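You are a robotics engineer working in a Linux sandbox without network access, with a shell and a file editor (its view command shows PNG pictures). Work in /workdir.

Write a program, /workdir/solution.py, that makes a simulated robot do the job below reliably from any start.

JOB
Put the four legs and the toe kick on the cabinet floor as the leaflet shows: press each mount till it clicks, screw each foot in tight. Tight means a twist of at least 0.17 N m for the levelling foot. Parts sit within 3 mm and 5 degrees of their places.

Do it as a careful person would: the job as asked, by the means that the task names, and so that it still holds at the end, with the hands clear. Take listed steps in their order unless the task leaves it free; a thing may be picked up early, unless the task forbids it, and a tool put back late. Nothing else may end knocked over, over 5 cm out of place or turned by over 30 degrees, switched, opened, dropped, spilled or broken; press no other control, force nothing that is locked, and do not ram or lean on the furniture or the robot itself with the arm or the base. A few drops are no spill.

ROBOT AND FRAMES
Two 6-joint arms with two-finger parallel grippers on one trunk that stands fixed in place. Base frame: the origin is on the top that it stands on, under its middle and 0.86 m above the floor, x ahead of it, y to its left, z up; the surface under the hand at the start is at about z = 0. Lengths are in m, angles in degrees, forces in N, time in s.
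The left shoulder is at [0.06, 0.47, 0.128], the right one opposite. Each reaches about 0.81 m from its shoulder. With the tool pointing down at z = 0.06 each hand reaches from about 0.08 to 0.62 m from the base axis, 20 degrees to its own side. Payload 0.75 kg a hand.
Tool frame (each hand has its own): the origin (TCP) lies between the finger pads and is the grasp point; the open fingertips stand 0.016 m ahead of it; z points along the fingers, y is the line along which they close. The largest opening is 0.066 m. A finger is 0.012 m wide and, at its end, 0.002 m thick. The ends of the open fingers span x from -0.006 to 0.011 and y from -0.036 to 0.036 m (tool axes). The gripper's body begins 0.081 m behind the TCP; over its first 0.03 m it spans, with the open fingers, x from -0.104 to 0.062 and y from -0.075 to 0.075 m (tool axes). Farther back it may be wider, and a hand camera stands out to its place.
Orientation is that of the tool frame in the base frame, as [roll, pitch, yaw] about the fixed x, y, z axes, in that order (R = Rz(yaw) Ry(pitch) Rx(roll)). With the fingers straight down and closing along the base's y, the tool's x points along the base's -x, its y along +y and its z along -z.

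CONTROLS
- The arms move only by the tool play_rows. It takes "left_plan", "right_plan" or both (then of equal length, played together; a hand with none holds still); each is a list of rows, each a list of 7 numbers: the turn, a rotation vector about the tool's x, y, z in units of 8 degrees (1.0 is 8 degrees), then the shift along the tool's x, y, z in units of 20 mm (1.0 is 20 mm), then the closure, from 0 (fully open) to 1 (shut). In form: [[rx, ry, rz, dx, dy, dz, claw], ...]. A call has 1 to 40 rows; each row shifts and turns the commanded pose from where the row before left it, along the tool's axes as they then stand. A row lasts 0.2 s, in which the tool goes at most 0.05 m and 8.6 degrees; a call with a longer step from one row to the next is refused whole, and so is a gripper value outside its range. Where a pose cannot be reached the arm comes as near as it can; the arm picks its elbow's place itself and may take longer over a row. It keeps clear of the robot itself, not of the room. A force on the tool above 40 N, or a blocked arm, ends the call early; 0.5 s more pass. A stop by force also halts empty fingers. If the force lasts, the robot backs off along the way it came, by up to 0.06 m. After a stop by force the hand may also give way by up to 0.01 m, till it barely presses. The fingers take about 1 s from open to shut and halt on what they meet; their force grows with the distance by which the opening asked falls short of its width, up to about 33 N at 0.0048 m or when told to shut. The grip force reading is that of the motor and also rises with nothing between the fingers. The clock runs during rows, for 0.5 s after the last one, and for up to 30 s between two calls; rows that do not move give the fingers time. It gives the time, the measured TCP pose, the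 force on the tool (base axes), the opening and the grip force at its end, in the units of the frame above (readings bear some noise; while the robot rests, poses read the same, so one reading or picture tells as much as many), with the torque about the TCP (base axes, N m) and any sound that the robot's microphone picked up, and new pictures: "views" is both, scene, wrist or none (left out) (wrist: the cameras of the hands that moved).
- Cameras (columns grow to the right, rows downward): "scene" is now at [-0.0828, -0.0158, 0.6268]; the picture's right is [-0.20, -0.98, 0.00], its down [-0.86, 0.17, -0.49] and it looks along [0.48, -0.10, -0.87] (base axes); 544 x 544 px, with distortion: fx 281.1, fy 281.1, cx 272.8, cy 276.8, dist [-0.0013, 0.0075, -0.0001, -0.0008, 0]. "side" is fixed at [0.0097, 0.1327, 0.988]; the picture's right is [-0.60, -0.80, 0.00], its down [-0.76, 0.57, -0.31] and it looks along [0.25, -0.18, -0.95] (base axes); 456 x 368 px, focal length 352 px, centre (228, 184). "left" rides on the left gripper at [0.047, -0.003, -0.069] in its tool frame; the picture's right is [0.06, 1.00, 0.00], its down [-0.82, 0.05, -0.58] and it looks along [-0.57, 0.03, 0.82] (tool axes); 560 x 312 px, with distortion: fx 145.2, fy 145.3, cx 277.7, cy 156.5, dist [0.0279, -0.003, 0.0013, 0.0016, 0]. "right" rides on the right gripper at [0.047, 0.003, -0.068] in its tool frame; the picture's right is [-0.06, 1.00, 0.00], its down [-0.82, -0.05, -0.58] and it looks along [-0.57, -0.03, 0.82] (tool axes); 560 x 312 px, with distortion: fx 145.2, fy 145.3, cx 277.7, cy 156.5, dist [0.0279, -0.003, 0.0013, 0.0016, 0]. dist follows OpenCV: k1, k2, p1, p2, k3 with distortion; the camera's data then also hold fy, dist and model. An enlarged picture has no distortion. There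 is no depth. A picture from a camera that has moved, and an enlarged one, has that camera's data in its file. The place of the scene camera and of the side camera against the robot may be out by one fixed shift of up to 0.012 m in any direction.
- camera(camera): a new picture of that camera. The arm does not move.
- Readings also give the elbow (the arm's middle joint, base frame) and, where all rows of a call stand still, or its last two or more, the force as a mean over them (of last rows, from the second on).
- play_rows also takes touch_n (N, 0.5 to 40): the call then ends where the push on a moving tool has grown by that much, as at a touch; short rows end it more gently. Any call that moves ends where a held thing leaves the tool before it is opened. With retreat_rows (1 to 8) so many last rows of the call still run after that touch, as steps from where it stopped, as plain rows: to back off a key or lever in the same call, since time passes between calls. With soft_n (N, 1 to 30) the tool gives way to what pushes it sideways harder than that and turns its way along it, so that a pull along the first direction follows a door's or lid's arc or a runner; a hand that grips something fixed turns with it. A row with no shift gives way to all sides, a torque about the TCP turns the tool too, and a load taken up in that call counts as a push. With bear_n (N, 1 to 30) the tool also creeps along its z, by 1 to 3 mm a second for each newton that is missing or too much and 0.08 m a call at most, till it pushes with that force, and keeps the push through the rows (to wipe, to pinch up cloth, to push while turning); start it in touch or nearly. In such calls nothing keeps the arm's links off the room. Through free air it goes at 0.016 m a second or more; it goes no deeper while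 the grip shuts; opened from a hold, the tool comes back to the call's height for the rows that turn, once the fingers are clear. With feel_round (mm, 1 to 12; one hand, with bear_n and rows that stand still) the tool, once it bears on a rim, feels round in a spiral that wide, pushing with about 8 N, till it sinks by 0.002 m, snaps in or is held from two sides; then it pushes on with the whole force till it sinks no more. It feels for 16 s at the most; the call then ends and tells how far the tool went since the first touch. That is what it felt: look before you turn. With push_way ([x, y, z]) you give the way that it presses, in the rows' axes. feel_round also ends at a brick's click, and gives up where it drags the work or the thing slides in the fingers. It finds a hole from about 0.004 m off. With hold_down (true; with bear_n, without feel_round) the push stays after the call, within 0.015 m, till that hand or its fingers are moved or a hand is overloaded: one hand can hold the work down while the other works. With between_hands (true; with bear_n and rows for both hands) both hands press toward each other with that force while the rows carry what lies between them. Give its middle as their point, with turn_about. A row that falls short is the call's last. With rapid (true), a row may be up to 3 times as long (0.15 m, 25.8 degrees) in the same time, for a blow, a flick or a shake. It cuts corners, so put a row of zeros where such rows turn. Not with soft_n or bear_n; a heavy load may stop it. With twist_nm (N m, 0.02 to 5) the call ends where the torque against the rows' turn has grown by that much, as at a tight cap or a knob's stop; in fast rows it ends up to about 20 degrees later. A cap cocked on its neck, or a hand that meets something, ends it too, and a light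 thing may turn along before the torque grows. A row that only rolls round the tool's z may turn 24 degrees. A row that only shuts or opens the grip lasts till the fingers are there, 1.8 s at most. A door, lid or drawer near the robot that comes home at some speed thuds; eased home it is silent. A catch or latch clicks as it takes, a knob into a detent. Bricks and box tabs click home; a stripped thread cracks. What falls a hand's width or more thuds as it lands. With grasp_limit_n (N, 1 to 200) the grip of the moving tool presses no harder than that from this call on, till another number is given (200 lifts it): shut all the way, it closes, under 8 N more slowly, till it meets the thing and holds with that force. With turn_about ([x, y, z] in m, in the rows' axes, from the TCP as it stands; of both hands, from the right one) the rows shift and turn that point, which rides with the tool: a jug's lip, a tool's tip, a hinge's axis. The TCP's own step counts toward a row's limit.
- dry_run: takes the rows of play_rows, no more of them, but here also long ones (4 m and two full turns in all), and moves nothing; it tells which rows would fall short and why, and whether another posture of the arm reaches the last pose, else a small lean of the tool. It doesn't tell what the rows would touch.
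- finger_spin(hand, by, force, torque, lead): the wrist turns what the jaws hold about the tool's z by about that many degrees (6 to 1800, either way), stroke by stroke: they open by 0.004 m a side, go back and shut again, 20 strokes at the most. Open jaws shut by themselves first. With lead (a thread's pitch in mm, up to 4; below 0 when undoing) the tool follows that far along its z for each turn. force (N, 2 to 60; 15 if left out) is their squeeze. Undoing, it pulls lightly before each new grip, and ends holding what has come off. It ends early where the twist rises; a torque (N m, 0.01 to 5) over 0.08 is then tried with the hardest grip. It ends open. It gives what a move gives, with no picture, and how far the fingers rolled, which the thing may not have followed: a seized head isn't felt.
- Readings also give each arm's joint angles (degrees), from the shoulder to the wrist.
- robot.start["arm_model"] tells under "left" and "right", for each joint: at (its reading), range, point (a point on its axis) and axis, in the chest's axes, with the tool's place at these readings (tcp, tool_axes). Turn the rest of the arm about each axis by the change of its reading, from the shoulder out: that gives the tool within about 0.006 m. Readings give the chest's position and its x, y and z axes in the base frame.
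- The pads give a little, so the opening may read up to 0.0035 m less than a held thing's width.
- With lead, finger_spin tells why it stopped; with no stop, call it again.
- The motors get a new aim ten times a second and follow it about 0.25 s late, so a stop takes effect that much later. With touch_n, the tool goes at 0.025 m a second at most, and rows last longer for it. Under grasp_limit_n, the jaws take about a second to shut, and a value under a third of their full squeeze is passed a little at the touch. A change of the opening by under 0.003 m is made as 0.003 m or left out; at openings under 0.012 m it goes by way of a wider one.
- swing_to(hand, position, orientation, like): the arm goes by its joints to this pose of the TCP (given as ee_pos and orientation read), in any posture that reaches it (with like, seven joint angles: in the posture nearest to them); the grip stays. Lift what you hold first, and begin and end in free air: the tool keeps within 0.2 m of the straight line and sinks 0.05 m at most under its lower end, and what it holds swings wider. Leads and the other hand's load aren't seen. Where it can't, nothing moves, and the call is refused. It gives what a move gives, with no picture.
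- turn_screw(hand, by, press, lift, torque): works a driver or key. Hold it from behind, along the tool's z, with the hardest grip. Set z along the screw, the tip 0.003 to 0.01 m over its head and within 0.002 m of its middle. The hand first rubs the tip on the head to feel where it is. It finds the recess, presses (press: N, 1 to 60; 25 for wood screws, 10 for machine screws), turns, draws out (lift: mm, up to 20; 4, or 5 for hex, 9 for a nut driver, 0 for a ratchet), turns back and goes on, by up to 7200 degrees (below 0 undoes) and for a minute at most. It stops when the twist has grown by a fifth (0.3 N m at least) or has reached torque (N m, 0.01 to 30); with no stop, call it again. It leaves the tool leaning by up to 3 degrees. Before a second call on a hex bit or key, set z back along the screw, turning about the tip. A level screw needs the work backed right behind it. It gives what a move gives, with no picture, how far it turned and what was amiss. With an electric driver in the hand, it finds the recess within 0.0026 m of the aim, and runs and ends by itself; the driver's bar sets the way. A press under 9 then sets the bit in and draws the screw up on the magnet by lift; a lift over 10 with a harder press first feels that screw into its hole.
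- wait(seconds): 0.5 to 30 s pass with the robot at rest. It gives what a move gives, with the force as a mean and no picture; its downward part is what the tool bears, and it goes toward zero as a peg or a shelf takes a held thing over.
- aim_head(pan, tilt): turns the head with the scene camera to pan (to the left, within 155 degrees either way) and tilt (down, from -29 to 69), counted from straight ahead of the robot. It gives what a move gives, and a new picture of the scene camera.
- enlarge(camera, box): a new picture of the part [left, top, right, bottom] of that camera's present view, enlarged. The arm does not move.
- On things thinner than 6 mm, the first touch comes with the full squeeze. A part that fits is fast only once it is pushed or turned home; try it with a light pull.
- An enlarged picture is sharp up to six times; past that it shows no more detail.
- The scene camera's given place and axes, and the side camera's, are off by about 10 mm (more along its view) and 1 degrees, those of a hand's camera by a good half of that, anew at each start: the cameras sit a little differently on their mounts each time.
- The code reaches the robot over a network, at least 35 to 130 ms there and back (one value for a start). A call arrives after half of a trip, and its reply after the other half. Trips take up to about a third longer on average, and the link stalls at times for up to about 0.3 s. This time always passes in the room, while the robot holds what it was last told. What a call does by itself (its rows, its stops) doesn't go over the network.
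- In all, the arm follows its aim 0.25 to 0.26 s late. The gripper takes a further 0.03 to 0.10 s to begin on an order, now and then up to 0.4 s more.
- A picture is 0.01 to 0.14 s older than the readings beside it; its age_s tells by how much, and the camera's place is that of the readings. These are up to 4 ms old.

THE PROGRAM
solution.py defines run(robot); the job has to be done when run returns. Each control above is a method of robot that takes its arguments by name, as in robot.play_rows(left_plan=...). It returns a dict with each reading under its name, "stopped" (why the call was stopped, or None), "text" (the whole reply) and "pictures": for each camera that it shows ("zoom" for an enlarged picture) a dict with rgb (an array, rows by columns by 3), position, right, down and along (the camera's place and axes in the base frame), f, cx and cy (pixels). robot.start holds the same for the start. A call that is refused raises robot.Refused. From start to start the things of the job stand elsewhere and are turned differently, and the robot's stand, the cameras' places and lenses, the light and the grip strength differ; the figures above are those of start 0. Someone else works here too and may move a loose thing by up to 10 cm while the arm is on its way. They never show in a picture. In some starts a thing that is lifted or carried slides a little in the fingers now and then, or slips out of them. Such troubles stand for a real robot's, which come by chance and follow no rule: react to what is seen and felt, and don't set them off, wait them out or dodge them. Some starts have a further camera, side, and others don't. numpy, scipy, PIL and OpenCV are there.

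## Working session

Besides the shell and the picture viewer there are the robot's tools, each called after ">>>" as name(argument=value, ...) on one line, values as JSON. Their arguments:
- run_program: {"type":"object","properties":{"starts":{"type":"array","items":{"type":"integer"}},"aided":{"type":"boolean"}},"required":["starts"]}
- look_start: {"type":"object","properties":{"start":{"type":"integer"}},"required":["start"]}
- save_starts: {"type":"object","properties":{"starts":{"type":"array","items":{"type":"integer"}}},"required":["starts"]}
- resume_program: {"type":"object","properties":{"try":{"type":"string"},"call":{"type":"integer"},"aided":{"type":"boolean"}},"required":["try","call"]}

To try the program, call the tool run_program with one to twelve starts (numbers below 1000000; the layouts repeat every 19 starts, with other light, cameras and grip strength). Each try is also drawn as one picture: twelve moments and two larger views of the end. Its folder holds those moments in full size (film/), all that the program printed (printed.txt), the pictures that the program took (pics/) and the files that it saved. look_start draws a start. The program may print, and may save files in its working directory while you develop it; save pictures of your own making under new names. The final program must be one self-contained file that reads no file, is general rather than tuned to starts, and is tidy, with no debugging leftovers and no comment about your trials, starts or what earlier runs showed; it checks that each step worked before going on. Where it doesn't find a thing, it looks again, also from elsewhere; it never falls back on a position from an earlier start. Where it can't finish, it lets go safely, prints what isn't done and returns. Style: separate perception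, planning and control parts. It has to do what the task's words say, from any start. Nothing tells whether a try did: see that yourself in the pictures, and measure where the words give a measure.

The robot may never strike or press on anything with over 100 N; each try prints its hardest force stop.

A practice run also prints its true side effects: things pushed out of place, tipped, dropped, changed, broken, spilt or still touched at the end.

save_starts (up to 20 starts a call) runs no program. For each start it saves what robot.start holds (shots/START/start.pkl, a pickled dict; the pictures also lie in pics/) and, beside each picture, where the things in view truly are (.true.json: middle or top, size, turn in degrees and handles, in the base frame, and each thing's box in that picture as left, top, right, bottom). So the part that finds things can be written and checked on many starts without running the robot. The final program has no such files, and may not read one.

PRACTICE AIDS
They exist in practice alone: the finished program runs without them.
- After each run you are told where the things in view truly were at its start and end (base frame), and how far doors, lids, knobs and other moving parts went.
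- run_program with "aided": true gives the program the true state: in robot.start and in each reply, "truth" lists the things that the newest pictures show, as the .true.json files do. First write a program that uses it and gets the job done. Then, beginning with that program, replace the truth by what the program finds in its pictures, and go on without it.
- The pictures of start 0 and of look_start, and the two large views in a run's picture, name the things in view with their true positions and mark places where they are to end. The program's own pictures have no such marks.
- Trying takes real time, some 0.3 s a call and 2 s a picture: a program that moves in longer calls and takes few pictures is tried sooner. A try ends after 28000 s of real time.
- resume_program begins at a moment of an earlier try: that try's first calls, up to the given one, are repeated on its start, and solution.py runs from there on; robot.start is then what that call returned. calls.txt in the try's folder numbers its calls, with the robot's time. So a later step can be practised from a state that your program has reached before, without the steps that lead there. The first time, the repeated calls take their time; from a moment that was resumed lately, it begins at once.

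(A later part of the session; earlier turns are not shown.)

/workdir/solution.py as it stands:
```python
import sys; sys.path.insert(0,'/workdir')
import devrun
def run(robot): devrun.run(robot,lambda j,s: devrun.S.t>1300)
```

```bash
cd /workdir; cat src/70* src/80*
```

```text
# ----------------------------------------------------------------------------
# Control: moving an arm
# ----------------------------------------------------------------------------

DEAD_BAND = rad([0.20, 0.62, 0.55, 0.25, 0.12, 0.32])
STIFFNESS = np.array([43.0, 265.0, 227.0, 10.0, 37.0, 10.4])


class Arm:
    """Moves one arm along joint paths and makes up for the friction in its joints."""

    def __init__(self, robot, side):
        self.robot, self.side = robot, side
        self.model = Kinematics(side)
        self.claw = 0.0
        self.heard = ''
        self.take(robot.start)
        self.forget_aim()
        self.lens = Picture(robot.start['pictures'][side])
        self.model.camera = self.model.given_camera = inverse(self.read_pose) @ self.lens.pose

    def take(self, reply):
        self.reply = reply
        self.heard += str(reply.get('heard', ''))
        turn = Rotation.from_euler('xyz', self.reading('orientation'), degrees=True)
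        self.read_pose = frame(turn.as_matrix(), self.reading('ee_pos'))
        sign = SIDES[self.side]
        coarse = rad(self.reading('joint angles'))[[0, 1, 3, 4, 5, 6]] * [sign, 1, 1, sign, 1, sign]
        fine = self.model.read_joints(self.read_pose, coarse[3])
        self.joints = fine if fine is not None and abs(fine - coarse).max() < rad(0.6) else coarse
        return reply

    def reading(self, name):
        return self.reply[f'{self.side}_{name}']

    @property
    def pose(self):
        return self.model.pose(self.joints)

    @property
    def eye(self):
        return self.pose @ self.model.camera

    @property
    def gap(self):
        return self.reading('finger_gap')

    def play(self, rows, **options):
        return self.take(self.robot.play_rows(**{f'{self.side}_plan': rows}, **options))

    def rows(self, aims):
        """Rows that lead the command through the given joint aims."""
        rows, last = [], self.model.read_pose(self.aim)
        for aim in aims:
            pose = self.model.read_pose(aim)
            turn, shift = rotvec(last[:3, :3].T @ pose[:3, :3]), pose[:3, 3] - last[:3, 3]
            count = int(max(1, np.ceil(norm(shift) / 0.048), np.ceil(deg(norm(turn)) / 8.4)))
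            for k in range(count):
                local = (last[:3, :3] @ rot(turn * k / count)).T @ shift
                rows.append([float(x) for x in (*deg(turn) / 8 / count, *local / 0.02 / count, self.claw)])
            last = pose
        return rows

    def command(self, aims, **options):
        """Plays joint aims; tells whether they were played to the end."""
        rows = self.rows(aims)
        for first in range(0, len(rows), 40):
            reply = self.play(rows[first:first + 40], **options)
            if reply['stopped'] or any('out of reach' in key for key in reply):
                self.forget_aim()
                return False
        self.aim = aims[-1].copy()
        return True

    def forget_aim(self):
        self.aim, self.heading = self.joints.copy(), np.zeros(6)

    def follow(self, path, **options):
        """Follows a joint path, each joint's aim leading by its dead band."""
        aims, turned_at = [], self.joints.copy()
        lead = self.aim - self.joints - DEAD_BAND * self.heading
        for joints in path:
            travel = joints - turned_at
            moved = (abs(travel) > rad(0.12)) | (travel * self.heading > 0)
            self.heading = np.where(moved, np.sign(travel), self.heading)
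            turned_at = np.where(moved, joints, turned_at)
            aims.append(joints + lead + DEAD_BAND * self.heading)
        return self.command(aims + aims[-1:], **options)

    def sweep(self, goal, bump=0.0):
        """Goes to a posture by an arc of the joints."""
        way = norm(self.model.read_pose(goal)[:3, 3] - self.read_pose[:3, 3]) + 0.7 * bump
        count = int(np.ceil(1.5 * max(way / 0.033, deg(abs(goal - self.joints).max()) / 8, 0.5)))
        arrived = self.follow(arc(self.joints, goal, bump, count + (way > 0.01)))
        if arrived and way > 0.05:
            self.aim = self.joints + DEAD_BAND * self.heading
        return arrived

    def line(self, goal, speed=0.01, **options):
        """Goes straight to a pose, speed metres a row."""
        start = self.pose
        twist = difference(goal, start)
        count = int(np.ceil(max(norm(twist[:3]) / speed, deg(norm(twist[3:])) / 5, 1)))
        path = [self.model.joints(twisted(start, twist * (k + 1) / count)) for k in range(count)]
        if any(joints is None for joints in path):
            return False
        return self.follow(path, **options)

    def settle(self, goal, tolerance=0.0006, tries=6):
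        """Nudges the joints until the tool is at the pose; returns the miss."""
        for _ in range(tries):
            miss = difference(goal, self.pose)
            if norm(miss[:3]) < tolerance and deg(norm(miss[3:])) < 1.0:
                break
            wanted = goal if deg(norm(miss[3:])) > 0.8 else None
            error = self.model.joints(goal) - self.joints if wanted is not None else self.shift_error(miss[:3])
            heading = np.where(abs(error) > rad(0.03), np.sign(error), 0)
            slack = abs(heading - self.heading) * heading * DEAD_BAND * 0.6
            self.heading = np.where(heading != 0, heading, self.heading)
            aim = self.aim + slack + error * abs(heading)
            if not self.command([aim, aim]):
                break
        return norm(goal[:3, 3] - self.pose[:3, 3])

    def approach(self, goal, way, steps, tolerance):
        """Comes to a pose from the offset way in steps, each correcting the one before; tells whether it got there."""
        for share in np.linspace(1, 0, steps + 1)[1:]:
            pose = shifted(goal, share * way)
            if not self.line(pose) or norm(pose[:3, 3] - self.pose[:3, 3]) > 0.009:
                return False
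        return self.settle(goal, tolerance) < 0.003

    def jacobian(self):
        here = self.pose
        return np.column_stack([difference(self.model.pose(self.joints + 1e-4 * step), here) / 1e-4
                                for step in np.eye(6)])

    def shift_error(self, shift):
        """The turns of the three big joints that shift the tool."""
        jacobian = self.jacobian()[:3, :3]
        return np.r_[np.linalg.solve(jacobian.T @ jacobian + 1e-4 * np.eye(3), jacobian.T @ shift), 0, 0, 0]

    def give(self, force):
        """How far each joint's aim has to lie beyond its place for the tool to exert the force."""
        return self.jacobian()[:3].T @ force / STIFFNESS

    def push(self, force):
        aims = [self.aim + self.give(force) * share for share in (0.25, 0.5, 0.75, 1, 1)]
        return self.command(aims)

    def press(self, goal, most, done=lambda: False):
        """Goes straight down toward a pose and pushes harder, up to a force, for as long as it is held up."""
        rate = np.linalg.lstsq(self.jacobian(), -np.r_[UP, 0, 0, 0], rcond=0.01)[0]
        heading = np.where(abs(rate) > 0.4, np.sign(rate), self.heading)
        lead = self.aim - self.joints + DEAD_BAND * (heading - self.heading)
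        self.heading, force = heading, 0.0
        while force <= most and not done():
            height = self.pose[2, 3] - goal[2, 3]
            joints = self.model.joints(raised(goal, height - 0.003))
            if joints is None or height < -0.007 or norm(self.pose[:2, 3] - goal[:2, 3]) > 0.008:
                break
            if not self.command([joints + lead + self.give(-force * UP)] * 2):
                break
            if height - (self.pose[2, 3] - goal[2, 3]) < 0.0012:
                force += 4

    def relax(self):
        """Takes the load off the tool."""
        self.command([(self.aim + self.joints) / 2, self.joints])
        self.heading = np.zeros(6)

    def roll(self, angle, step=23.0, **options):
        """Turns the wrist by an angle in degrees; tells whether it got to the end."""
        count = int(np.ceil(abs(angle) / step + 1e-6))
        rows = [[0, 0, float(angle / count / 8), 0, 0, 0, self.claw]] * count + [[0, 0, 0, 0, 0, 0, self.claw]]
        if self.play(rows, **options)['stopped']:
            self.forget_aim()
            return False
        self.aim[5] += rad(angle)
        self.heading[5] = np.sign(angle)
        return True

    def set_opening(self, opening):
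        """Sets the opening that the fingers take during the next move."""
        self.claw = float(np.clip(1 - opening / FULL_GAP, 0, 1))

    def grip(self, opening):
        self.set_opening(opening)
        if self.play([[0, 0, 0, 0, 0, 0, self.claw]])['stopped']:
            self.forget_aim()

    def holds(self, shape):
        return self.claw == 1 and -0.0055 < self.gap - FITTINGS[shape].width < 0.003


# ----------------------------------------------------------------------------
# Control: the steps of the job
# ----------------------------------------------------------------------------

TIGHT = 0.22
# The hardest push while the fingers hold a part, and how deep it has to be in before they let go.
PRESSES = {MOUNT: (30, 0.003), TUBE: (28, 0.008), KICK: (14, 0.012), FOOT: (5, 0.006)}


class Job:
    """Fits the parts in the leaflet's order and checks each step."""

    def __init__(self, robot):
        self.refused = robot.Refused
        self.arms = {side: Arm(robot, side) for side in SIDES}
        self.table = Table()
        self.eyes = Eyes(robot, self.table)
        self.planner = Planner(self.table, self.arms)
        self.calibrated = set()

    def run(self):
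        try:
            for shape in (MOUNT, TUBE, KICK, FOOT):
                self.fit_all(shape)
        except (Trouble, self.refused) as trouble:
            print(f'Stopped: {trouble}.')
        self.leave()
        for shape in FITTINGS:
            left = len(set(self.table.seats(shape)) - self.table.home)
            print(f'{shape.name}: ' + (f'{left} not fitted' if left else 'done'))

    def fit_all(self, shape):
        troubles, fresh = 0, False
        for _ in range(40):
            if self.table.home.issuperset(self.table.seats(shape)):
                return
            try:
                if not fresh:
                    self.take_stock(shape)
                fresh = True
                self.next_step(shape)
            except (Trouble, self.refused) as trouble:
                troubles, fresh = troubles + 1, False
                if troubles > 9:
                    raise
                print(f'Trying again: {trouble}.')
                self.back_off()
        raise Trouble(f'a {shape.name} will not go home')

    def next_step(self, shape):
        table = self.table
        free = [seat for seat in table.seats(shape) if seat not in table.placed]
        unfinished = [seat for seat in table.placed if seat not in table.home]
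        track = self.planner.panel_track() if shape is MOUNT else []
        if track:
            free = [seat for seat in free if self.planner.workable(table.mouths(seat)).all()]
        if table.held:
            side, held = next(iter(table.held.items()))
            self.deliver(self.arms[side], free if held.shape is shape else [])
        elif unfinished:
            (self.screw_in if unfinished[0].shape is FOOT else self.press_home)(unfinished[0])
        elif track and table.home and (not free or len(table.home) > 1):
            blocking = [body for body in table.loose if body.shape is not KICK and clearance(body.points, track) < 0]
            if blocking:
                self.pick(blocking[:1], [])
            else:
                self.shift_panel()
        else:
            self.pick([body for body in table.loose if body.shape is shape], free)

    def take_stock(self, shape):
        """Looks the table over, and with the hand cameras too if a part that is needed next is missing."""
        for arm in self.arms.values():
            self.park(arm)
        self.eyes.survey()
        for arm in self.arms.values():
            if arm.side not in self.calibrated:
                self.calibrate(arm)
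        for arm in self.arms.values():
            for pose in self.planner.table_views(arm.side):
                counted = *self.table.loose, *self.table.held.values(), *self.table.placed
                if sum(thing.shape is shape for thing in counted) < FITTINGS[shape].count:
                    self.go(arm, pose)
                    self.eyes.survey_from(arm)

    def calibrate(self, arm):
        """Finds how the arm and its camera truly stand, from looks at the panel."""
        looks = []
        for joints in list(self.planner.panel_views(arm.side)):
            self.take_posture(arm, joints)
            looks.append((arm.joints, self.eyes.panel_pictures(arm)))
        if not self.eyes.calibrate(arm, looks):
            raise Trouble(f'the {arm.side} arm could not be calibrated')
        self.calibrated.add(arm.side)

    def park(self, arm):
        joints = self.planner.parked(arm.side)
        if abs(joints - arm.joints).max() > rad(5) and not arm.sweep(joints, self.planner.bump(arm.side, joints)):
            raise Trouble(f'the {arm.side} arm was stopped')

    def take_posture(self, arm, joints):
        for other in self.arms.values():
            if other is not arm:
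                self.park(other)
        if joints is None or not arm.sweep(joints, self.planner.bump(arm.side, joints)):
            raise Trouble(f'the {arm.side} arm did not get where it should')
        self.check_hold(arm)

    def go(self, arm, pose):
        self.take_posture(arm, arm.model.joints(pose))

    def withdraw(self, arm, way):
        """Moves the tool straight by the offset, or by as much of it as the arm can reach."""
        for share in (1, 0.75, 0.5, 0.3):
            pose = shifted(arm.pose, share * way)
            if arm.model.joints(pose) is not None:
                arm.line(pose)
                return

    def check_hold(self, arm):
        held = self.table.held.get(arm.side)
        if held and not arm.holds(held.shape):
            del self.table.held[arm.side]
            raise Trouble(f'the {held.shape.name} is not in the fingers')

    def close_in(self, arm, pose, way=0.035):
        """Brings the open hand to a pose along its fingers."""
        self.go(arm, backed(pose, way))
        if not arm.approach(pose, -way * pose[:3, 2], 3, 0.001):
            raise Trouble('the hand met something on its way')

    def let_go(self, arm, opening):
        arm.relax()
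        arm.grip(opening)
        self.table.held.pop(arm.side, None)
        self.withdraw(arm, -0.055 * arm.pose[:3, 2])

    def pick(self, bodies, seats):
        """Takes up one of the bodies, with a grasp that suits the seats."""
        if not bodies:
            raise Trouble('a part cannot be found')
        move = self.planner.pick(bodies, seats)
        for _ in range(3):
            if move.cost == np.inf:
                break
            arm, last = self.arms[move.side], move
            arm.set_opening(move.opening)
            self.go(arm, self.planner.hover(arm.side, move.pose, move.opening))
            self.eyes.look_at_loose(arm, move.aim[0])
            move = self.planner.pick([move.aim[0]], seats)
            if move.side == last.side and norm(difference(move.pose, last.pose) / np.repeat([0.025, 0.8], 3)) < 1:
                break
        if move.cost == np.inf:
            raise Trouble(f'no grasp of the {bodies[0].shape.name} was found')
        arm, (body, held) = self.arms[move.side], move.aim
        arm.set_opening(move.opening)
        self.close_in(arm, move.pose)
        arm.grip(0)
        if not arm.holds(body.shape):
            arm.grip(move.opening)
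            raise Trouble(f'the fingers missed the {body.shape.name}')
        self.table.loose.remove(body)
        self.table.held[arm.side] = held
        self.withdraw(arm, 0.06 * UP)
        self.check_hold(arm)
        self.eyes.look_in_hand(arm)

    def deliver(self, arm, seats):
        self.check_hold(arm)
        move = self.planner.put(arm.side, seats)
        if move.cost == np.inf:
            raise Trouble(f'there is no way to put the {self.table.held[arm.side].shape.name} down')
        (self.set_down if move.aim is None else self.insert)(arm, move)

    def set_down(self, arm, move):
        held = self.table.held[arm.side]
        rest = move.pose @ held.pose
        self.go(arm, raised(move.pose, 0.045))
        self.eyes.look_in_hand(arm)
        pose = self.tool_pose(arm, rest)
        if not arm.approach(raised(pose, 0.004), 0.04 * UP, 3, 0.0015):
            raise Trouble('the hand met something on its way')
        arm.press(pose, 3)
        self.table.loose.append(held.moved(arm.pose))
        self.let_go(arm, move.opening)

    def tool_pose(self, arm, target):
        """The tool's pose that brings the held part to the target, a round part with the least turn."""
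        held = self.table.held[arm.side]
        now = arm.pose @ held.pose
        turn = target[:3, :3] if held.shape is KICK else aligning(now[:3, 2], target[:3, 2]) @ now[:3, :3]
        return frame(turn, target[:3, 3]) @ inverse(held.pose)

    def insert(self, arm, move):
        """Puts the held part into its seat and pushes it down."""
        table, seat = self.table, move.aim
        travel, (force, depth) = FITTINGS[seat.shape].travel, PRESSES[seat.shape]
        for _ in range(3):
            self.go(arm, self.planner.lookout(arm.side, move.pose, seat))
            self.eyes.look_in_hand(arm)
            self.eyes.look_at_panel(arm, table.mouths(seat) if seat.shape is MOUNT else ())
            if not any([self.eyes.look_at_placed(arm, below) for below in table.supports(seat)] or [True]):
                raise Trouble(f'the seat of the {seat.shape.name} cannot be made out')
            target = table.target(seat)
            pose = self.tool_pose(arm, target)
            self.go(arm, raised(pose, travel + 0.014))
            arm.approach(raised(pose, travel + 0.003), 0.011 * UP, 2, 0.0005)
            self.check_hold(arm)
            arm.heard = ''
            arm.press(pose, force, lambda: 'snap' in arm.heard)
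            arm.relax()
            self.check_hold(arm)
            self.eyes.look_in_hand(arm)
            placed = arm.pose @ table.held[arm.side].pose
            if placed[2, 3] - target[2, 3] < travel - depth:
                break
            self.withdraw(arm, (travel + 0.015) * UP)
            move = move._replace(pose=self.tool_pose(arm, target))
        else:
            raise Trouble(f'the {seat.shape.name} would not go in')
        table.placed[seat] = inverse(table.panel.pose) @ placed
        self.let_go(arm, move.opening)
        self.check_seat(arm, seat)
        if table.standing_out(seat) < 0.0015 and seat.shape is not FOOT and (seat.shape is not MOUNT or 'snap' in arm.heard):
            table.home.add(seat)

    def check_seat(self, arm, seat):
        """Measures a placed part, and forgets it if it has left its seat."""
        table = self.table
        self.eyes.look_at_panel(arm)
        found = self.eyes.look_at_placed(arm, seat)
        body = table.part(seat)
        if not found or tilt_of(body.pose) > 20 or norm((body.place - table.target(seat)[:3, 3])[:2]) > 0.008:
            del table.placed[seat]
            table.loose.append(body)
            raise Trouble(f'the {seat.shape.name} is not in its seat')

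    def press_home(self, seat):
        """Presses a placed part down with the shut fingers."""
        top = grasp(seat.shape, 0)[:3, 3] * [1, 1, 0] + (seat.shape.half + FINGERTIP + 0.004) * UP
        move = self.planner.from_above(seat, frame(None, top), 0)
        if move.cost == np.inf:
            raise Trouble(f'no arm can press on the {seat.shape.name}')
        arm = self.arms[move.side]
        arm.set_opening(0.04)
        self.go(arm, self.planner.hover(arm.side, move.pose, 0.04))
        self.check_seat(arm, seat)
        pose = frame(move.pose[:3, :3], apply(self.table.part(seat).pose, top) - 0.0025 * move.pose[:3, 0])
        arm.grip(0)
        self.close_in(arm, pose, 0.02)
        arm.heard = ''
        arm.press(raised(pose, -0.025 - self.table.standing_out(seat)), 34, lambda: 'snap' in arm.heard)
        arm.relax()
        self.withdraw(arm, 0.06 * UP)
        arm.grip(0.04)
        self.table.placed[seat][2, 3] = FITTINGS[seat.shape].seat
        self.check_seat(arm, seat)
        if self.table.standing_out(seat) > 0.002:
            raise Trouble(f'the {seat.shape.name} does not go down')
        self.table.home.add(seat)

    def screw_in(self, seat):
        """Turns a foot, stroke by stroke, until it is down and has twice withstood the twist.

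        A push down and sideways keeps the tube from turning along."""
        table = self.table
        side, first, stroke = self.planner.stroke(seat)
        arm = self.arms[side]

        def grip_pose():
            joints = self.planner.upright(side, table.part(seat).place + grasp(FOOT, 0)[:3, 3], first)
            if joints is None:
                raise Trouble('the foot is out of reach')
            return arm.model.pose(joints)

        arm.set_opening(FULL_GAP)
        self.go(arm, self.planner.hover(side, grip_pose(), FULL_GAP))
        self.check_seat(arm, seat)
        self.close_in(arm, grip_pose(), 0.02)
        inward = unit((table.panel.place - table.part(seat).place) * [1, 1, 0])
        stops, stalls = 0, 0
        while stops < 2:
            height = table.standing_out(seat)
            last = height < 0.0035
            arm.grip(0)
            if not arm.holds(FOOT) or stalls > 5:
                arm.grip(FULL_GAP)
                raise Trouble('the foot does not get tight')
            arm.push((last or stalls > 0) * min(10 + 2 * stalls, 15) * inward - min(14 + 5 * last + 3 * stalls, 25) * UP)
            stopped = not arm.roll(min(stroke, 60) if stops else stroke, 11 if last else 20, twist_nm=TIGHT)
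            arm.relax()
            arm.grip(FULL_GAP)
            arm.roll(deg(first - arm.joints[5]))
            self.eyes.look_at_placed(arm, seat)
            stops = stops + 1 if stopped and table.standing_out(seat) < 0.0015 else 0
            stalls += not stops and height - table.standing_out(seat) < 0.0008 * stroke / 330
            arm.settle(grip_pose(), 0.0012, 3)
        self.withdraw(arm, 0.05 * UP)
        self.check_seat(arm, seat)
        table.home.add(seat)

    def shift_panel(self):
        """Drags the panel by a mount that is home."""
        shift = self.planner.panel_shift()
        moves = [self.planner.from_above(seat, grasp(MOUNT, 0), FITTINGS[MOUNT].width)._replace(aim=seat)
                 for seat in self.table.home]
        move = cheapest(move._replace(cost=move.cost + self.planner.strain(move.side, shifted(move.pose, shift)))
                        for move in moves if move.side)
        if move.cost == np.inf:
            raise Trouble('no arm can shift the cabinet floor')
        arm = self.arms[move.side]
        arm.set_opening(move.opening)
        self.go(arm, self.planner.hover(arm.side, move.pose, move.opening))
        self.check_seat(arm, move.aim)
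        pose = frame(move.pose[:3, :3], self.table.part(move.aim).place + grasp(MOUNT, 0)[:3, 3])
        self.close_in(arm, pose)
        arm.grip(0)
        for share in (0.25, 0.5, 0.75, 1, 1) if arm.holds(MOUNT) else ():
            if not arm.line(shifted(pose, share * shift), 0.005):
                break
        self.table.panel.pose = shifted(self.table.panel.pose, (arm.pose[:3, 3] - pose[:3, 3]) * [1, 1, 0])
        self.let_go(arm, move.opening)
        self.take_stock(MOUNT)

    def back_off(self):
        """Gets the hands clear after a trouble."""
        for arm in self.arms.values():
            if arm.pose[2, 3] < 0.2:
                arm.relax()
                self.withdraw(arm, 0.05 * (UP if arm.side in self.table.held else -arm.pose[:3, 2]))

    def leave(self):
        """Sets down what the hands still hold and takes them clear."""
        for arm in self.arms.values():
            try:
                if arm.side in self.table.held:
                    self.deliver(arm, [])
                self.park(arm)
            except (Trouble, self.refused) as trouble:
                print(f'The {arm.side} hand is not clear: {trouble}.')


def run(robot):
    Job(robot).run()
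```

```bash
cd /workdir; cat src/60*; cat devrun.py; cat build.py ed.py lg.sh
```

```text
# ----------------------------------------------------------------------------
# Planning
# ----------------------------------------------------------------------------

Move = namedtuple('Move', 'cost side pose opening aim', defaults=(np.inf, None, None, None, None))
SPINS = [frame(rot_z(a)) for a in rad(np.arange(0, 360, 15))]
FLIP = frame(rot_y(np.pi))
PAD = 0.011
# Height at which the pads touch a part, how that changes as the tool leans, and the most it may lean.
HOLDS = {MOUNT: (0.007, 0.009, 90), TUBE: (0.021, 0, 90), KICK: (0.026, 0, 50), FOOT: (0.011, -0.001, 140)}
REGRASP_COST = 3.5
HOLE_REACH = 0.545


def cheapest(moves):
    return min(moves, key=lambda move: move.cost, default=Move())


def grasp(shape, lean):
    """The tool's pose on a part; it leans about the line along which the fingers close."""
    low, rise, _ = HOLDS[shape]
    across = (KICK.FACE + KICK.BACK) / 2 if shape is KICK else 0
    return backed(frame(rot_y(np.pi + rad(lean)), [0, across, low + rise * abs(np.sin(rad(lean)))]), PAD)


def grasps(shape):
    """All grasps of a part, each with its cost, the straightest first."""
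    for lean in sorted(range(-HOLDS[shape][2], HOLDS[shape][2] + 1, 10), key=abs):
        for roll in (SPINS[0], SPINS[12]) if shape is KICK else SPINS[:1]:
            yield min(abs(lean) / 40, 1.5), grasp(shape, lean) @ roll


def spins(shape):
    return SPINS[:1] if shape is KICK else SPINS


def clearance(points, obstacles, enough=0.03):
    """The least distance from each set of points (last but one axis) to the obstacles."""
    flat = points.reshape(-1, 3)
    room = np.full(len(flat), enough)
    for body in obstacles:
        near = ((flat - body.place) ** 2).sum(1) < (body.shape.radius + enough) ** 2
        if near.any():
            room[near] = np.minimum(room[near], body.distance(flat[near]))
    return room.reshape(points.shape[:-1]).min(-1)


def carried(poses, points):
    """The points as they lie with each of the poses."""
    poses = np.asarray(poses)
    return points @ np.swapaxes(poses[..., :3, :3], -1, -2) + poses[..., None, :3, 3]


def arc(start, goal, bump, count):
    """A joint path that eases in and out, while the shoulder lifts the arm by the bump on the way."""
    share = np.arange(1, count + 1) / count
    path = start + np.outer(share ** 2 * (3 - 2 * share), goal - start)
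    path[:, 1] -= bump * np.sin(np.pi * share)
    return path


def pointing_down(place, yaw=0.0):
    return frame(rot_z(yaw) @ rot_y(np.pi), place)


class Planner:
    """Chooses arms, grasps, paths and places from what is known about the table."""

    def __init__(self, table, arms):
        self.table, self.arms = table, arms

    def strain(self, side, pose):
        """How awkward a pose is for an arm; infinite if it cannot take it."""
        joints = self.arms[side].model.joints(pose)
        if joints is None:
            return np.inf
        _, _, elbow, twist, bend, roll = abs(deg(joints))
        if elbow < 25 or twist > 80 or deg(joints[4]) < 14 or bend > 120 or roll > 166:
            return np.inf
        return (max(0, 55 - elbow) / 40 + max(0, 30 - bend) / 20 + max(0, roll - 130) / 80 + (twist / 70) ** 2
                + 0.08 * abs(joints - self.arms[side].joints).sum())

    def reach(self, side, place):
        model = self.arms[side].model
        return norm((place - model.shoulder - model.shift)[..., :2], axis=-1)

    def best_pose(self, side, poses, width, rise, obstacles, steepest=62):
        """The best of the tool poses at which to grip or let go of a thing of that width.

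        The hand has to get there along its fingers, and straight down from the height rise."""
        poses = np.array([pose for pose in poses if tilt_of(pose) > 180 - steepest])
        costs = np.array([self.strain(side, pose) + 0.8 * ((180 - tilt_of(pose)) / 45) ** 2 for pose in poses])
        if not np.isfinite(costs).any():
            return Move()
        poses, costs = poses[np.isfinite(costs)], costs[np.isfinite(costs)]
        ways = [[pose, backed(pose, 0.015), backed(pose, 0.035), raised(pose, rise / 2), raised(pose, rise)]
                for pose in poses]
        costs += [0.5 * max(self.strain(side, way[2]), self.strain(side, way[4])) for way in ways]
        moves = []
        for spare, extra in ((0.022, 0), (0.011, 0.8)):
            opening = min(width + spare, FULL_GAP)
            room = clearance(carried(ways, hand_points(opening)), obstacles).min(1)
            totals = costs + extra + np.where(room < 0.002, np.inf, 3 * (1 - np.minimum(room / 0.016, 1)) ** 2)
            moves.append(Move(totals.min(), side, poses[totals.argmin()], opening))
            if room[totals.argmin()] > 0.008:
                break
        return cheapest(moves)

    def seat_for(self, side, held, seats):
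        """The best way to put a held part into one of the seats."""
        fitting, obstacles, back = FITTINGS[held.shape], self.table.everything, inverse(held.pose)
        return cheapest(self.best_pose(side, [self.table.target(seat) @ spin @ back for spin in spins(held.shape)],
                                       fitting.width, fitting.travel + 0.014, obstacles, 54)._replace(aim=seat)
                        for seat in seats)

    def stands(self, shape, seats, but=None):
        """Free places to set a part down, from where it can go to one of the seats, or else that are out of the way.

        Each is a cost and the poses in which the part may rest there."""
        table, stands = self.table, []
        things = [body for body in table.assembly[1:] + table.loose if body is not but] + self.panel_track()
        helpers = [side for side in SIDES
                   if any(self.reach(side, table.mouths(seat).mean(0)) < HOLE_REACH + 0.03 for seat in seats)]
        for ground in table.grounds[0 if seats else 1:2]:
            steps = (np.linspace(-half, half, int(half / 0.0175) * 2 + 1) for half in ground.shape.HALF - 0.04)
            for place in apply(ground.pose, lattice(*steps, [0])):
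                reach = min((self.reach(side, place) for side in helpers), default=0)
                for tilt in FITTINGS[shape].rests if reach < 0.54 else ():
                    count = 12 if tilt or shape is KICK else 1
                    poses = [frame(rot_z(yaw_of(ground.pose) + 2 * np.pi * k / count) @ rot_y(rad(tilt)), place)
                             for k in range(count)]
                    poses = np.array([raised(pose, place[2] - apply(pose, shape.points)[:, 2].min()) for pose in poses])
                    points = carried(poses, shape.points[::5])
                    room = clearance(points, things, 0.05)
                    points[..., 2] = np.maximum(points[..., 2], place[2] + 0.008)
                    free = (room > 0.012) & (clearance(points, table.everything[-3:] + [table.panel]) > 0.0075)
                    if free.any():
                        cost = tilt / 40 + max(0, reach - 0.44) * 10 + (0.05 - room[free].min()) * 30
                        stands.append((cost, poses[free]))
        return sorted(stands, key=lambda stand: stand[0])

    def stand_for(self, side, held, stands):
        """The best way to set a held part down."""
        best, back, tried = Move(), inverse(held.pose), 0
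        for cost, rests in stands:
            poses = [rest @ spin @ back for rest in rests for spin in spins(held.shape)[::1 if len(rests) == 1 else 6]]
            if cost > best.cost - 0.5 or tried == 10:
                break
            if self.reach(side, rests[0][:3, 3]) < 0.56 and max(map(tilt_of, poses)) > 125:
                move = self.best_pose(side, poses, FITTINGS[held.shape].width, 0.05, self.table.everything, 55)
                best, tried = cheapest([best, move._replace(cost=move.cost + cost)]), tried + 1
        return best

    def pick(self, bodies, seats):
        """The best grasp of one of the bodies: to fit it at once, or else to set it down and take it anew."""
        shape, best = bodies[0].shape, Move()
        ends = (SPINS[0], FLIP) if shape is TUBE else SPINS[:1]
        for extra in (0, REGRASP_COST) if seats else (REGRASP_COST,):
            stands = self.stands(shape, seats, bodies[0] if len(bodies) == 1 else None) if 0 < extra < best.cost - 2 else []
            for cost, hold in grasps(shape) if stands or not extra else ():
                held = Body(shape, inverse(hold))
                for side in SIDES if cost + extra < best.cost - 0.3 else ():
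                    move = cheapest(self.best_pose(
                        side, [body.pose @ end @ spin @ hold for end in ends for spin in spins(shape)],
                        FITTINGS[shape].width, 0.035, [other for other in self.table.everything if other is not body]
                    )._replace(aim=(body, held)) for body in bodies if self.reach(side, body.place) < 0.8)
                    if move.cost + cost + extra < best.cost:
                        then = self.stand_for(side, held, stands) if extra else self.seat_for(side, held, seats)
                        best = cheapest([best, move._replace(cost=move.cost + cost + extra + then.cost)])
        return best

    def put(self, side, seats):
        """The best way to get rid of the part in a hand: aim is its seat, or None where it is set down."""
        held = self.table.held[side]
        move = self.seat_for(side, held, seats)
        if move.cost > REGRASP_COST + 1:
            aside = self.stand_for(side, held, self.stands(held.shape, seats))
            move = cheapest([move, aside._replace(cost=aside.cost + REGRASP_COST)])
        return move

    def from_above(self, seat, hold, width):
        """The best way to bring the upright tool to a placed part; hold is its pose in the part's frame."""
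        body = self.table.part(seat)
        place = apply(body.pose, hold[:3, 3])
        yaws = yaw_of(body.pose) + rad([0, 180] if seat.shape is KICK else np.arange(0, 360, 15))
        others = [other for other in self.table.everything if norm(other.place - body.place) > 0.001]
        return cheapest(self.best_pose(side, [pointing_down(place, yaw) for yaw in yaws], width, 0.02, others)
                        for side in SIDES)

    def stroke(self, seat):
        """The arm to screw a foot in, the wrist's angle at which to begin a stroke, and the stroke's length."""
        body = self.table.part(seat)
        place = body.place + grasp(FOOT, 0)[:3, 3]
        others = [other for other in self.table.everything if norm(other.place - body.place) > 0.001]
        rolls, options = np.arange(-165, 166, 15), []
        for side, arm in self.arms.items():
            joints = self.upright(side, raised(frame(None, place), 0.015)[:3, 3], 0)
            if joints is not None:
                poses = [shifted(arm.model.pose(np.r_[joints[:5], rad(roll)]), -0.018 * UP) for roll in rolls]
                free = np.r_[0, clearance(carried(poses, hand_points(FULL_GAP)), others) > 0.004, 0]
                for first, end in np.flatnonzero(np.diff(free)).reshape(-1, 2):
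                    options.append((end - first - 20 * self.reach(side, place), side, rolls[first], rolls[end - 1]))
        if not options:
            raise Trouble('no arm can turn the foot')
        _, side, first, last = max(options)
        return side, rad(first), last - first

    def upright(self, side, place, roll):
        """The joints that point the tool down at a place with the wrist at the given roll, or None."""
        model = self.arms[side].model
        joints = model.joints(pointing_down(place, np.arctan2(*(place - model.shoulder)[1::-1])))
        return None if joints is None else np.r_[joints[:5], roll]

    def hover(self, side, pose, opening):
        """Where to look from before going on to a pose."""
        for way in (0.08, 0.06, 0.045):
            room = clearance(apply(backed(pose, way), hand_points(opening)), self.table.everything)
            if room > 0.01 and np.isfinite(self.strain(side, backed(pose, way))):
                return backed(pose, way)
        return backed(pose, 0.035)

    def lookout(self, side, pose, seat):
        """A pose near the given one from which the hand camera sees past the held part to the seat's mouth."""
        arm, held = self.arms[side], self.table.held[side]
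        mouth = min(self.table.mouths(seat), key=lambda mouth: apply(inverse(pose), mouth)[0])
        rim = mouth + circle(0.01 if seat.shape is MOUNT else 0.017, 0.001, 12)[0]
        points = np.r_[hand_points(arm.gap), held.points[::4]]
        level = [unit(way - way[2] * UP) for way in pose[:3, :2].T]
        best = -np.inf, raised(pose, FITTINGS[seat.shape].travel + 0.014)
        for back, aside, up in lattice([0, 0.02, 0.035, 0.05, 0.065], [0, -0.04, 0.04], [0.018, 0.035, 0.06]):
            place = shifted(pose, -back * level[0] + aside * level[1] + (FITTINGS[seat.shape].travel + up) * UP)
            eye = place @ arm.model.camera
            local = apply(inverse(eye), rim)
            seen = ((abs(local[:, :2]) < local[:, 2:] * [1.5, 0.98]).all(1)
                    & ~hidden(rim, eye[:3, 3], [held.moved(place), Body(fingers(arm.gap), place)]
                              + self.table.assembly[1:] + self.table.loose))
            merit = seen.mean() - 3 * norm([back, aside, up])
            if merit > best[0] and np.isfinite(self.strain(side, place)) and clearance(
                    apply(place, points), self.table.everything) > 0.012:
                best = merit, place
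        return best[1]

    def bump(self, side, goal):
        """The least lift of the shoulder that keeps the hand and its load clear on the way to a posture."""
        arm = self.arms[side]
        if self.table.panel is None:
            return 0.0
        points = hand_points(max(arm.gap, FULL_GAP * (1 - arm.claw)))
        if side in self.table.held:
            points = np.r_[points, self.table.held[side].points[::4]]
        share = np.arange(21) / 20
        way = norm(arm.model.pose(goal)[:3, 3] - arm.pose[:3, 3])
        shortfalls = {}
        for bump in (0, 0.04, 0.1, 0.18, 0.28, 0.4):
            poses = [arm.model.pose(joints) for joints in (arm.joints, *arc(arm.joints, goal, bump, 20))]
            room = clearance(carried(poses, points), self.table.everything)
            wanted = np.minimum(room[0] - 0.002 + 0.15 * way * share, room[-1] - 0.002 + 0.15 * way * (1 - share))
            shortfalls[bump] = (np.minimum(wanted, 0.025) - room).max()
            if shortfalls[bump] <= 0:
                break
        return min(shortfalls, key=shortfalls.get)

    def parked(self, side):
        return self.arms[side].model.read_joints(pointing_down([0.24, -0.42 * SIDES[side], 0.28], rad(16) * SIDES[side]))

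    def panel_views(self, side):
        """Postures, as different as can be, from which a hand camera sees the panel."""
        model, middle, sign = self.arms[side].model, self.table.panel.place, SIDES[side]
        outward = unit((middle - model.shoulder) * [1, 1, 0])
        for spin, pitch, roll, z in ((0, 0, 0, 0.21), (80, 0, 0, 0.17), (70, 22, -18, 0.17), (0, 32, 0, 0.16),
                                     (-70, 22, 18, 0.17), (-85, 0, 0, 0.17), (-20, -18, 0, 0.19)):
            turn = (rot_z(np.arctan2(outward[1], outward[0])) @ rot_y(-rad(pitch)) @ rot([rad(roll), 0, 0])
                    @ rot_y(np.pi) @ rot_z(rad(spin * sign)))
            look = turn @ [-0.2, 0, 1]
            place = middle + look / look[2] * (z + 0.069 - PANEL_Z) - turn @ model.camera[:3, 3]
            place = np.array([np.clip(place[0], 0.15, 0.4), place[1], z])
            for nearer in np.arange(0, 0.4, 0.01):
                pose = frame(turn, place - nearer * outward)
                joints = model.joints(pose)
                if joints is not None and joints[2] > rad(35) and clearance(
                        apply(pose, hand_points(FULL_GAP)), self.table.everything) > 0.022:
                    yield joints
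                    break

    def table_views(self, side):
        """Poses from which a hand camera sees its side of the board."""
        for x, y, yaw in ((0.36, 0.16, 180), (0.2, 0.2, 90), (0.3, 0.25, 0)):
            pose = pointing_down([x, -y * SIDES[side], 0.27], rad(yaw + 45) * SIDES[side])
            if np.isfinite(self.strain(side, pose)):
                yield pose

    def workable(self, holes, spare=0.0):
        """Which holes lie over the board, so that they bear a push, and within an arm's reach."""
        inside = BOARD.HALF - abs(apply(inverse(self.table.board.pose), holes)[..., :2])
        reach = np.min([self.reach(side, holes) for side in SIDES], 0)
        return (inside.min(-1) > 0.003 + spare) & (reach < HOLE_REACH - spare)

    def panel_shift(self):
        """The least shift of the panel that makes all holes workable, or None if none is needed or will do."""
        table = self.table
        holes = apply(table.panel.pose, PANEL.HOLES)
        if self.workable(holes).all():
            return None
        rim = apply(table.panel.pose, np.concatenate([side[0][::2] for side in outline(*PANEL.HALF, -0.008, 40)]))
        fixed = [table.board] + [body for body in table.loose if body.shape is KICK]
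        shifts = lattice(*[np.arange(-0.2, 0.2, 0.005)] * 2, [0])
        for spare in (0.018, 0.008):
            fair = shifts[self.workable(holes + shifts[:, None], spare).all(1)]
            for shift in sorted(fair, key=norm)[:400]:
                if clearance(rim + shift, fixed) > 0.009:
                    return shift
        return None

    def panel_track(self):
        """The room that the panel needs to be shifted."""
        shift = self.panel_shift()
        if shift is None:
            return []
        room = Shape('track', [Block.box([*-PANEL.HALF - 0.012, -0.02], [*PANEL.HALF + 0.012, 0.2])])
        return [Body(room, shifted(self.table.panel.pose, shift * share)) for share in (0.4, 0.8, 1.1)]


"""dev wrapper: logging, overlays, checkpoints. solution.py = 'from devrun import run'"""
import sys,os,time,pickle,glob,shutil,traceback,io,re
import core
from core import *
from dev import overlay
np.set_printoptions(suppress=True,precision=1,linewidth=250)
SHAPES={'PANEL':PANEL,'BOARD':BOARD,'KICK':KICK,'MOUNT':MOUNT,'TUBE':TUBE,'FOOT':FOOT,'NEIGHBOURS':NEIGHBOURS,'ROOM':ROOM}
class S: n=0; t=0; truth=None; f=None; depth=0; robot=None; job=None; stop=None
def log(*a):
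    if S.f: print('%4d %6.1f'%(S.n,S.t),'  '*S.depth+' '.join(str(x) for x in a),file=S.f,flush=True)
class Proxy:
    def __init__(s,r): s.r=r; s.Refused=r.Refused; s.start=r.start
    def __getattr__(s,name):
        def call(**k):
            try: reply=getattr(s.r,name)(**k)
            except s.r.Refused as e: log('REFUSED',name,e); raise
            S.n+=1; S.t=reply.get('time',S.t)
            if reply.get('truth'): S.truth=reply['truth']
            return reply
        return call
class P(pickle.Pickler):
    def persistent_id(s,o):
        for k,v in SHAPES.items():
            if o is v: return k
        if isinstance(o,Proxy): return 'robot'
        if S.robot is not None and o is S.robot.Refused: return 'refused'
    def reducer_override(s,o):
        if isinstance(o,Picture): return (mkpic,(cv2.imencode('.png',o.rgb)[1],o.focal,o.centre,o.pose))
        return NotImplemented
def mkpic(png,f,c,pose): return Picture(dict(rgb=cv2.imdecode(png,1),f=f,cx=c[0]+.5,cy=c[1]+.5),pose)
class U(pickle.Unpickler):
    def persistent_load(s,k): return S.robot if k=='robot' else (S.robot and S.robot.Refused) if k=='refused' else SHAPES[k]
def dump(o,f): 
    with open(f,'wb') as h: P(h).dump(o)
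def load(f): return U(open(f,'rb')).load()
def mm(v): return np.round(np.asarray(v)*1000,1)
def desc(x):
    if isinstance(x,Arm): return x.side
    if isinstance(x,Seat): return '%s%d'%(x.shape.name,x.hole)
    if isinstance(x,Shape): return x.name
    if isinstance(x,Body): return '%s@%s/%d°'%(x.shape.name,mm(x.place).round(),tilt_of(x.pose))
    if isinstance(x,Move): return 'Move(%.1f %s %s %s %s)'%(x.cost,x.side,desc(x.pose),x.opening and round(x.opening*1000),desc(x.aim))
    if isinstance(x,np.ndarray) and x.shape==(4,4): return '%s/%d°/%d'%(mm(x[:3,3]),180-tilt_of(x),deg(yaw_of(x)))
    if isinstance(x,(list,tuple)): return '['+' '.join(desc(y) for y in x)+']'
    if isinstance(x,float): return '%.4g'%x
    if isinstance(x,np.ndarray): return str(np.round(x,3).tolist())
    return '' if callable(x) else str(x)
def wrap(cls,name,after=None):
    f=getattr(cls,name)
    def g(s,*a,**k):
        log(name,*[desc(x) for x in a],k or ''); S.depth+=1; t=time.process_time()
        try: r=f(s,*a,**k)
        except Trouble as e: log('!! TROUBLE',e); raise
        finally: S.depth-=1
        if after: after(s,r,time.process_time()-t,*a)
        return r
    setattr(cls,name,g)
def truth_of(shape,pose):
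    if not S.truth: return ''
    c=apply(pose,[0,.0145,0] if shape is KICK else [0,0,-.009] if shape is PANEL else [0,0,0])
    L=[t for t in S.truth if shape.name in t['name']]
    if not L: return ''
    t=min(L,key=lambda t:norm(c-t['centre'])); return 'TRUE %s tilt %s yaw %s err %s'%(mm(t['centre']),t['tilt'],t['yaw'],mm(c-t['centre']))
_locate=core.locate
def locate(shape,guesses,pictures,spread,occluders,tries,*a):
    t=time.process_time(); pose,share=_locate(shape,guesses,pictures,spread,occluders,tries,*a); d=difference(pose,guesses[0])
    log('  LOC',shape.name,'share %.2f'%share,'at',mm(pose[:3,3]),'tilt %.1f'%tilt_of(pose),'d',mm(d[:3]),'%.1f°'%angle_between(pose[:3,2],guesses[0][:3,2]),'cpu %.1f'%(time.process_time()-t),truth_of(shape,pose))
    tag='ov/%04d_%s'%(S.n,shape.name.split()[-1])
    ims=[overlay(p,[Body(shape,pose)],occluders,2) for p in pictures]; h=max(i.shape[0] for i in ims)
    cv2.imwrite(tag+'.jpg',np.hstack([np.pad(i,((0,h-i.shape[0]),(0,0),(0,0))) for i in ims])[...,::-1])
    dump(dict(shape=shape,guesses=guesses,pictures=pictures,spread=spread,occluders=[b for b in occluders],tries=tries,more=a,pose=pose,share=share,truth=S.truth),tag+'.pkl')
    return pose,share
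def install():
    core.locate=locate
    for n in 'take_stock calibrate pick deliver set_down insert check_seat press_home screw_in shift_panel back_off leave let_go close_in withdraw'.split():
        if hasattr(Job,n): wrap(Job,n)
    for n in 'pick put hover lookout from_above stroke'.split():
        f=getattr(Planner,n)
        def g(s,*a,f=f,n=n):
            t=time.process_time(); r=f(s,*a); log('  plan',n,desc(r),'cpu %.1f'%(time.process_time()-t)); return r
        setattr(Planner,n,g)
    for n in 'press relax push grip approach'.split(): wrap(Arm,n)
    play=Arm.play
    def p(s,rows,**o):
        r=play(s,rows,**o); T=s.pose
        log('  .',s.side[0],len(rows),mm(T[:3,3]),'%.1f°'%(180-tilt_of(T)),'q6 %.0f'%deg(s.joints[5]),'F',np.array(s.reading('ft_force')),'tz',s.reading('wrist_torque')[2],'gap %.1f'%(s.gap*1000),r['stopped'] or '',r.get('heard','') or '',*[k for k in r if 'out of reach' in k]); return r
    Arm.play=p
    cal=Kinematics.calibrate
    def c(s,sg):
        m=cal(s,sg); log('CAL miss',mm(m),'off',deg(s.offsets),'shift',mm(s.shift),'cam',mm(s.camera[:3,3])); return m
    Kinematics.calibrate=c
    srun=Search.run
    def sr(s,exp):
        t=time.process_time(); f=srun(s,exp); log('SEARCH cpu %.1f'%(time.process_time()-t),'panel',desc(s.table.panel.pose),truth_of(PANEL,s.table.panel.pose))
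        for b in f: log('   ',desc(b),'q %.2f'%getattr(b,'quality',-1),truth_of(b.shape,b.pose))
        cv2.imwrite('ov/%04d_survey.jpg'%S.n,overlay(s.picture,f+s.known+s.table.grounds[:2],scale=1,gamma=.8)[...,::-1]); dump(dict(picture=s.picture,table=s.table,expected=exp,truth=S.truth),'ov/%04d_survey.pkl'%S.n); return f
    Search.run=sr
    nx=Job.next_step
    def n(s,shape):
        log('== STEP',shape.name,'home',len(s.table.home),'placed',len(s.table.placed))
        R={h:a.reply for h,a in s.arms.items()}
        for a in s.arms.values(): a.reply={k:v for k,v in a.reply.items() if k not in('pictures',)}
        dump(dict(job=s,n=S.n,t=S.t,shape=shape),'ck/%04d.pkl'%S.n)
        if S.stop and S.stop(s,shape): raise KeyboardInterrupt
        return nx(s,shape)
    Job.next_step=n
def run(robot,stop=None):
    os.makedirs('ov',exist_ok=True); os.makedirs('ck',exist_ok=True); shutil.copy('/workdir/core.py','core_used.py')
    S.f=open('log.txt','w'); S.robot=Proxy(robot); S.stop=stop; install(); S.t=robot.start['time']
    try:
        if S.t<.01: job=Job(S.robot)
        else:
            k=os.getcwd().split('_')[-1]; job=None
            for f in sorted(glob.glob('/workdir/runs/*_%s/log.txt'%k),reverse=True):
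                for l in open(f):
                    if '== STEP' in l and abs(float(l.split()[1])-S.t)<.151 and job is None:
                        D=load(os.path.dirname(f)+'/ck/%04d.pkl'%int(l.split()[0]))
                        if all(norm(np.array(a.reading('ee_pos'))-robot.start[h+'_ee_pos'])<.002 for h,a in D['job'].arms.items()): job=D['job']; S.n=D['n']; log('resumed from',f)
            ts=job.take_stock
            def once(shape): del job.take_stock
            job.take_stock=once
        S.job=job; job.run()
    except KeyboardInterrupt: print('dev stop')
    except Exception: log(traceback.format_exc()); print(traceback.format_exc()[-600:])
    log('END cpu %.0f'%time.process_time())
import glob,sys
src=''.join(open(f).read() for f in sorted(glob.glob('/workdir/src/*.py'))).rstrip()+'\n'
open('/workdir/core.py','w').write(src)
if len(sys.argv)>1: open('/workdir/solution.py','w').write(src)
def sub(f,a,b):
    import glob
    f=glob.glob('/workdir/src/%s*'%f)[0] if len(f)==2 else f
    s=open(f).read(); assert s.count(a)==1,(f,a,s.count(a)); open(f,'w').write(s.replace(a,b))
def between(f,a,b,new):
    import glob
    f=glob.glob('/workdir/src/%s*'%f)[0] if len(f)==2 else f
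    s=open(f).read(); assert s.count(a)==1,(a,s.count(a)); i=s.index(a); j=s.index(b,i+1) if b else len(s); open(f,'w').write(s[:i]+new+s[j:])
# lg.sh run from to [all]  : log lines between call numbers
awk -v a=$2 -v b=$3 '$1>=a && $1<=b' runs/$1/log.txt | if [ -z "$4" ]; then grep -v '  \. [lr] '; else cat; fi | sed 's/  */ /g; s/ cpu 0\.[0-9]//' | cut -c1-${W:-200}
```

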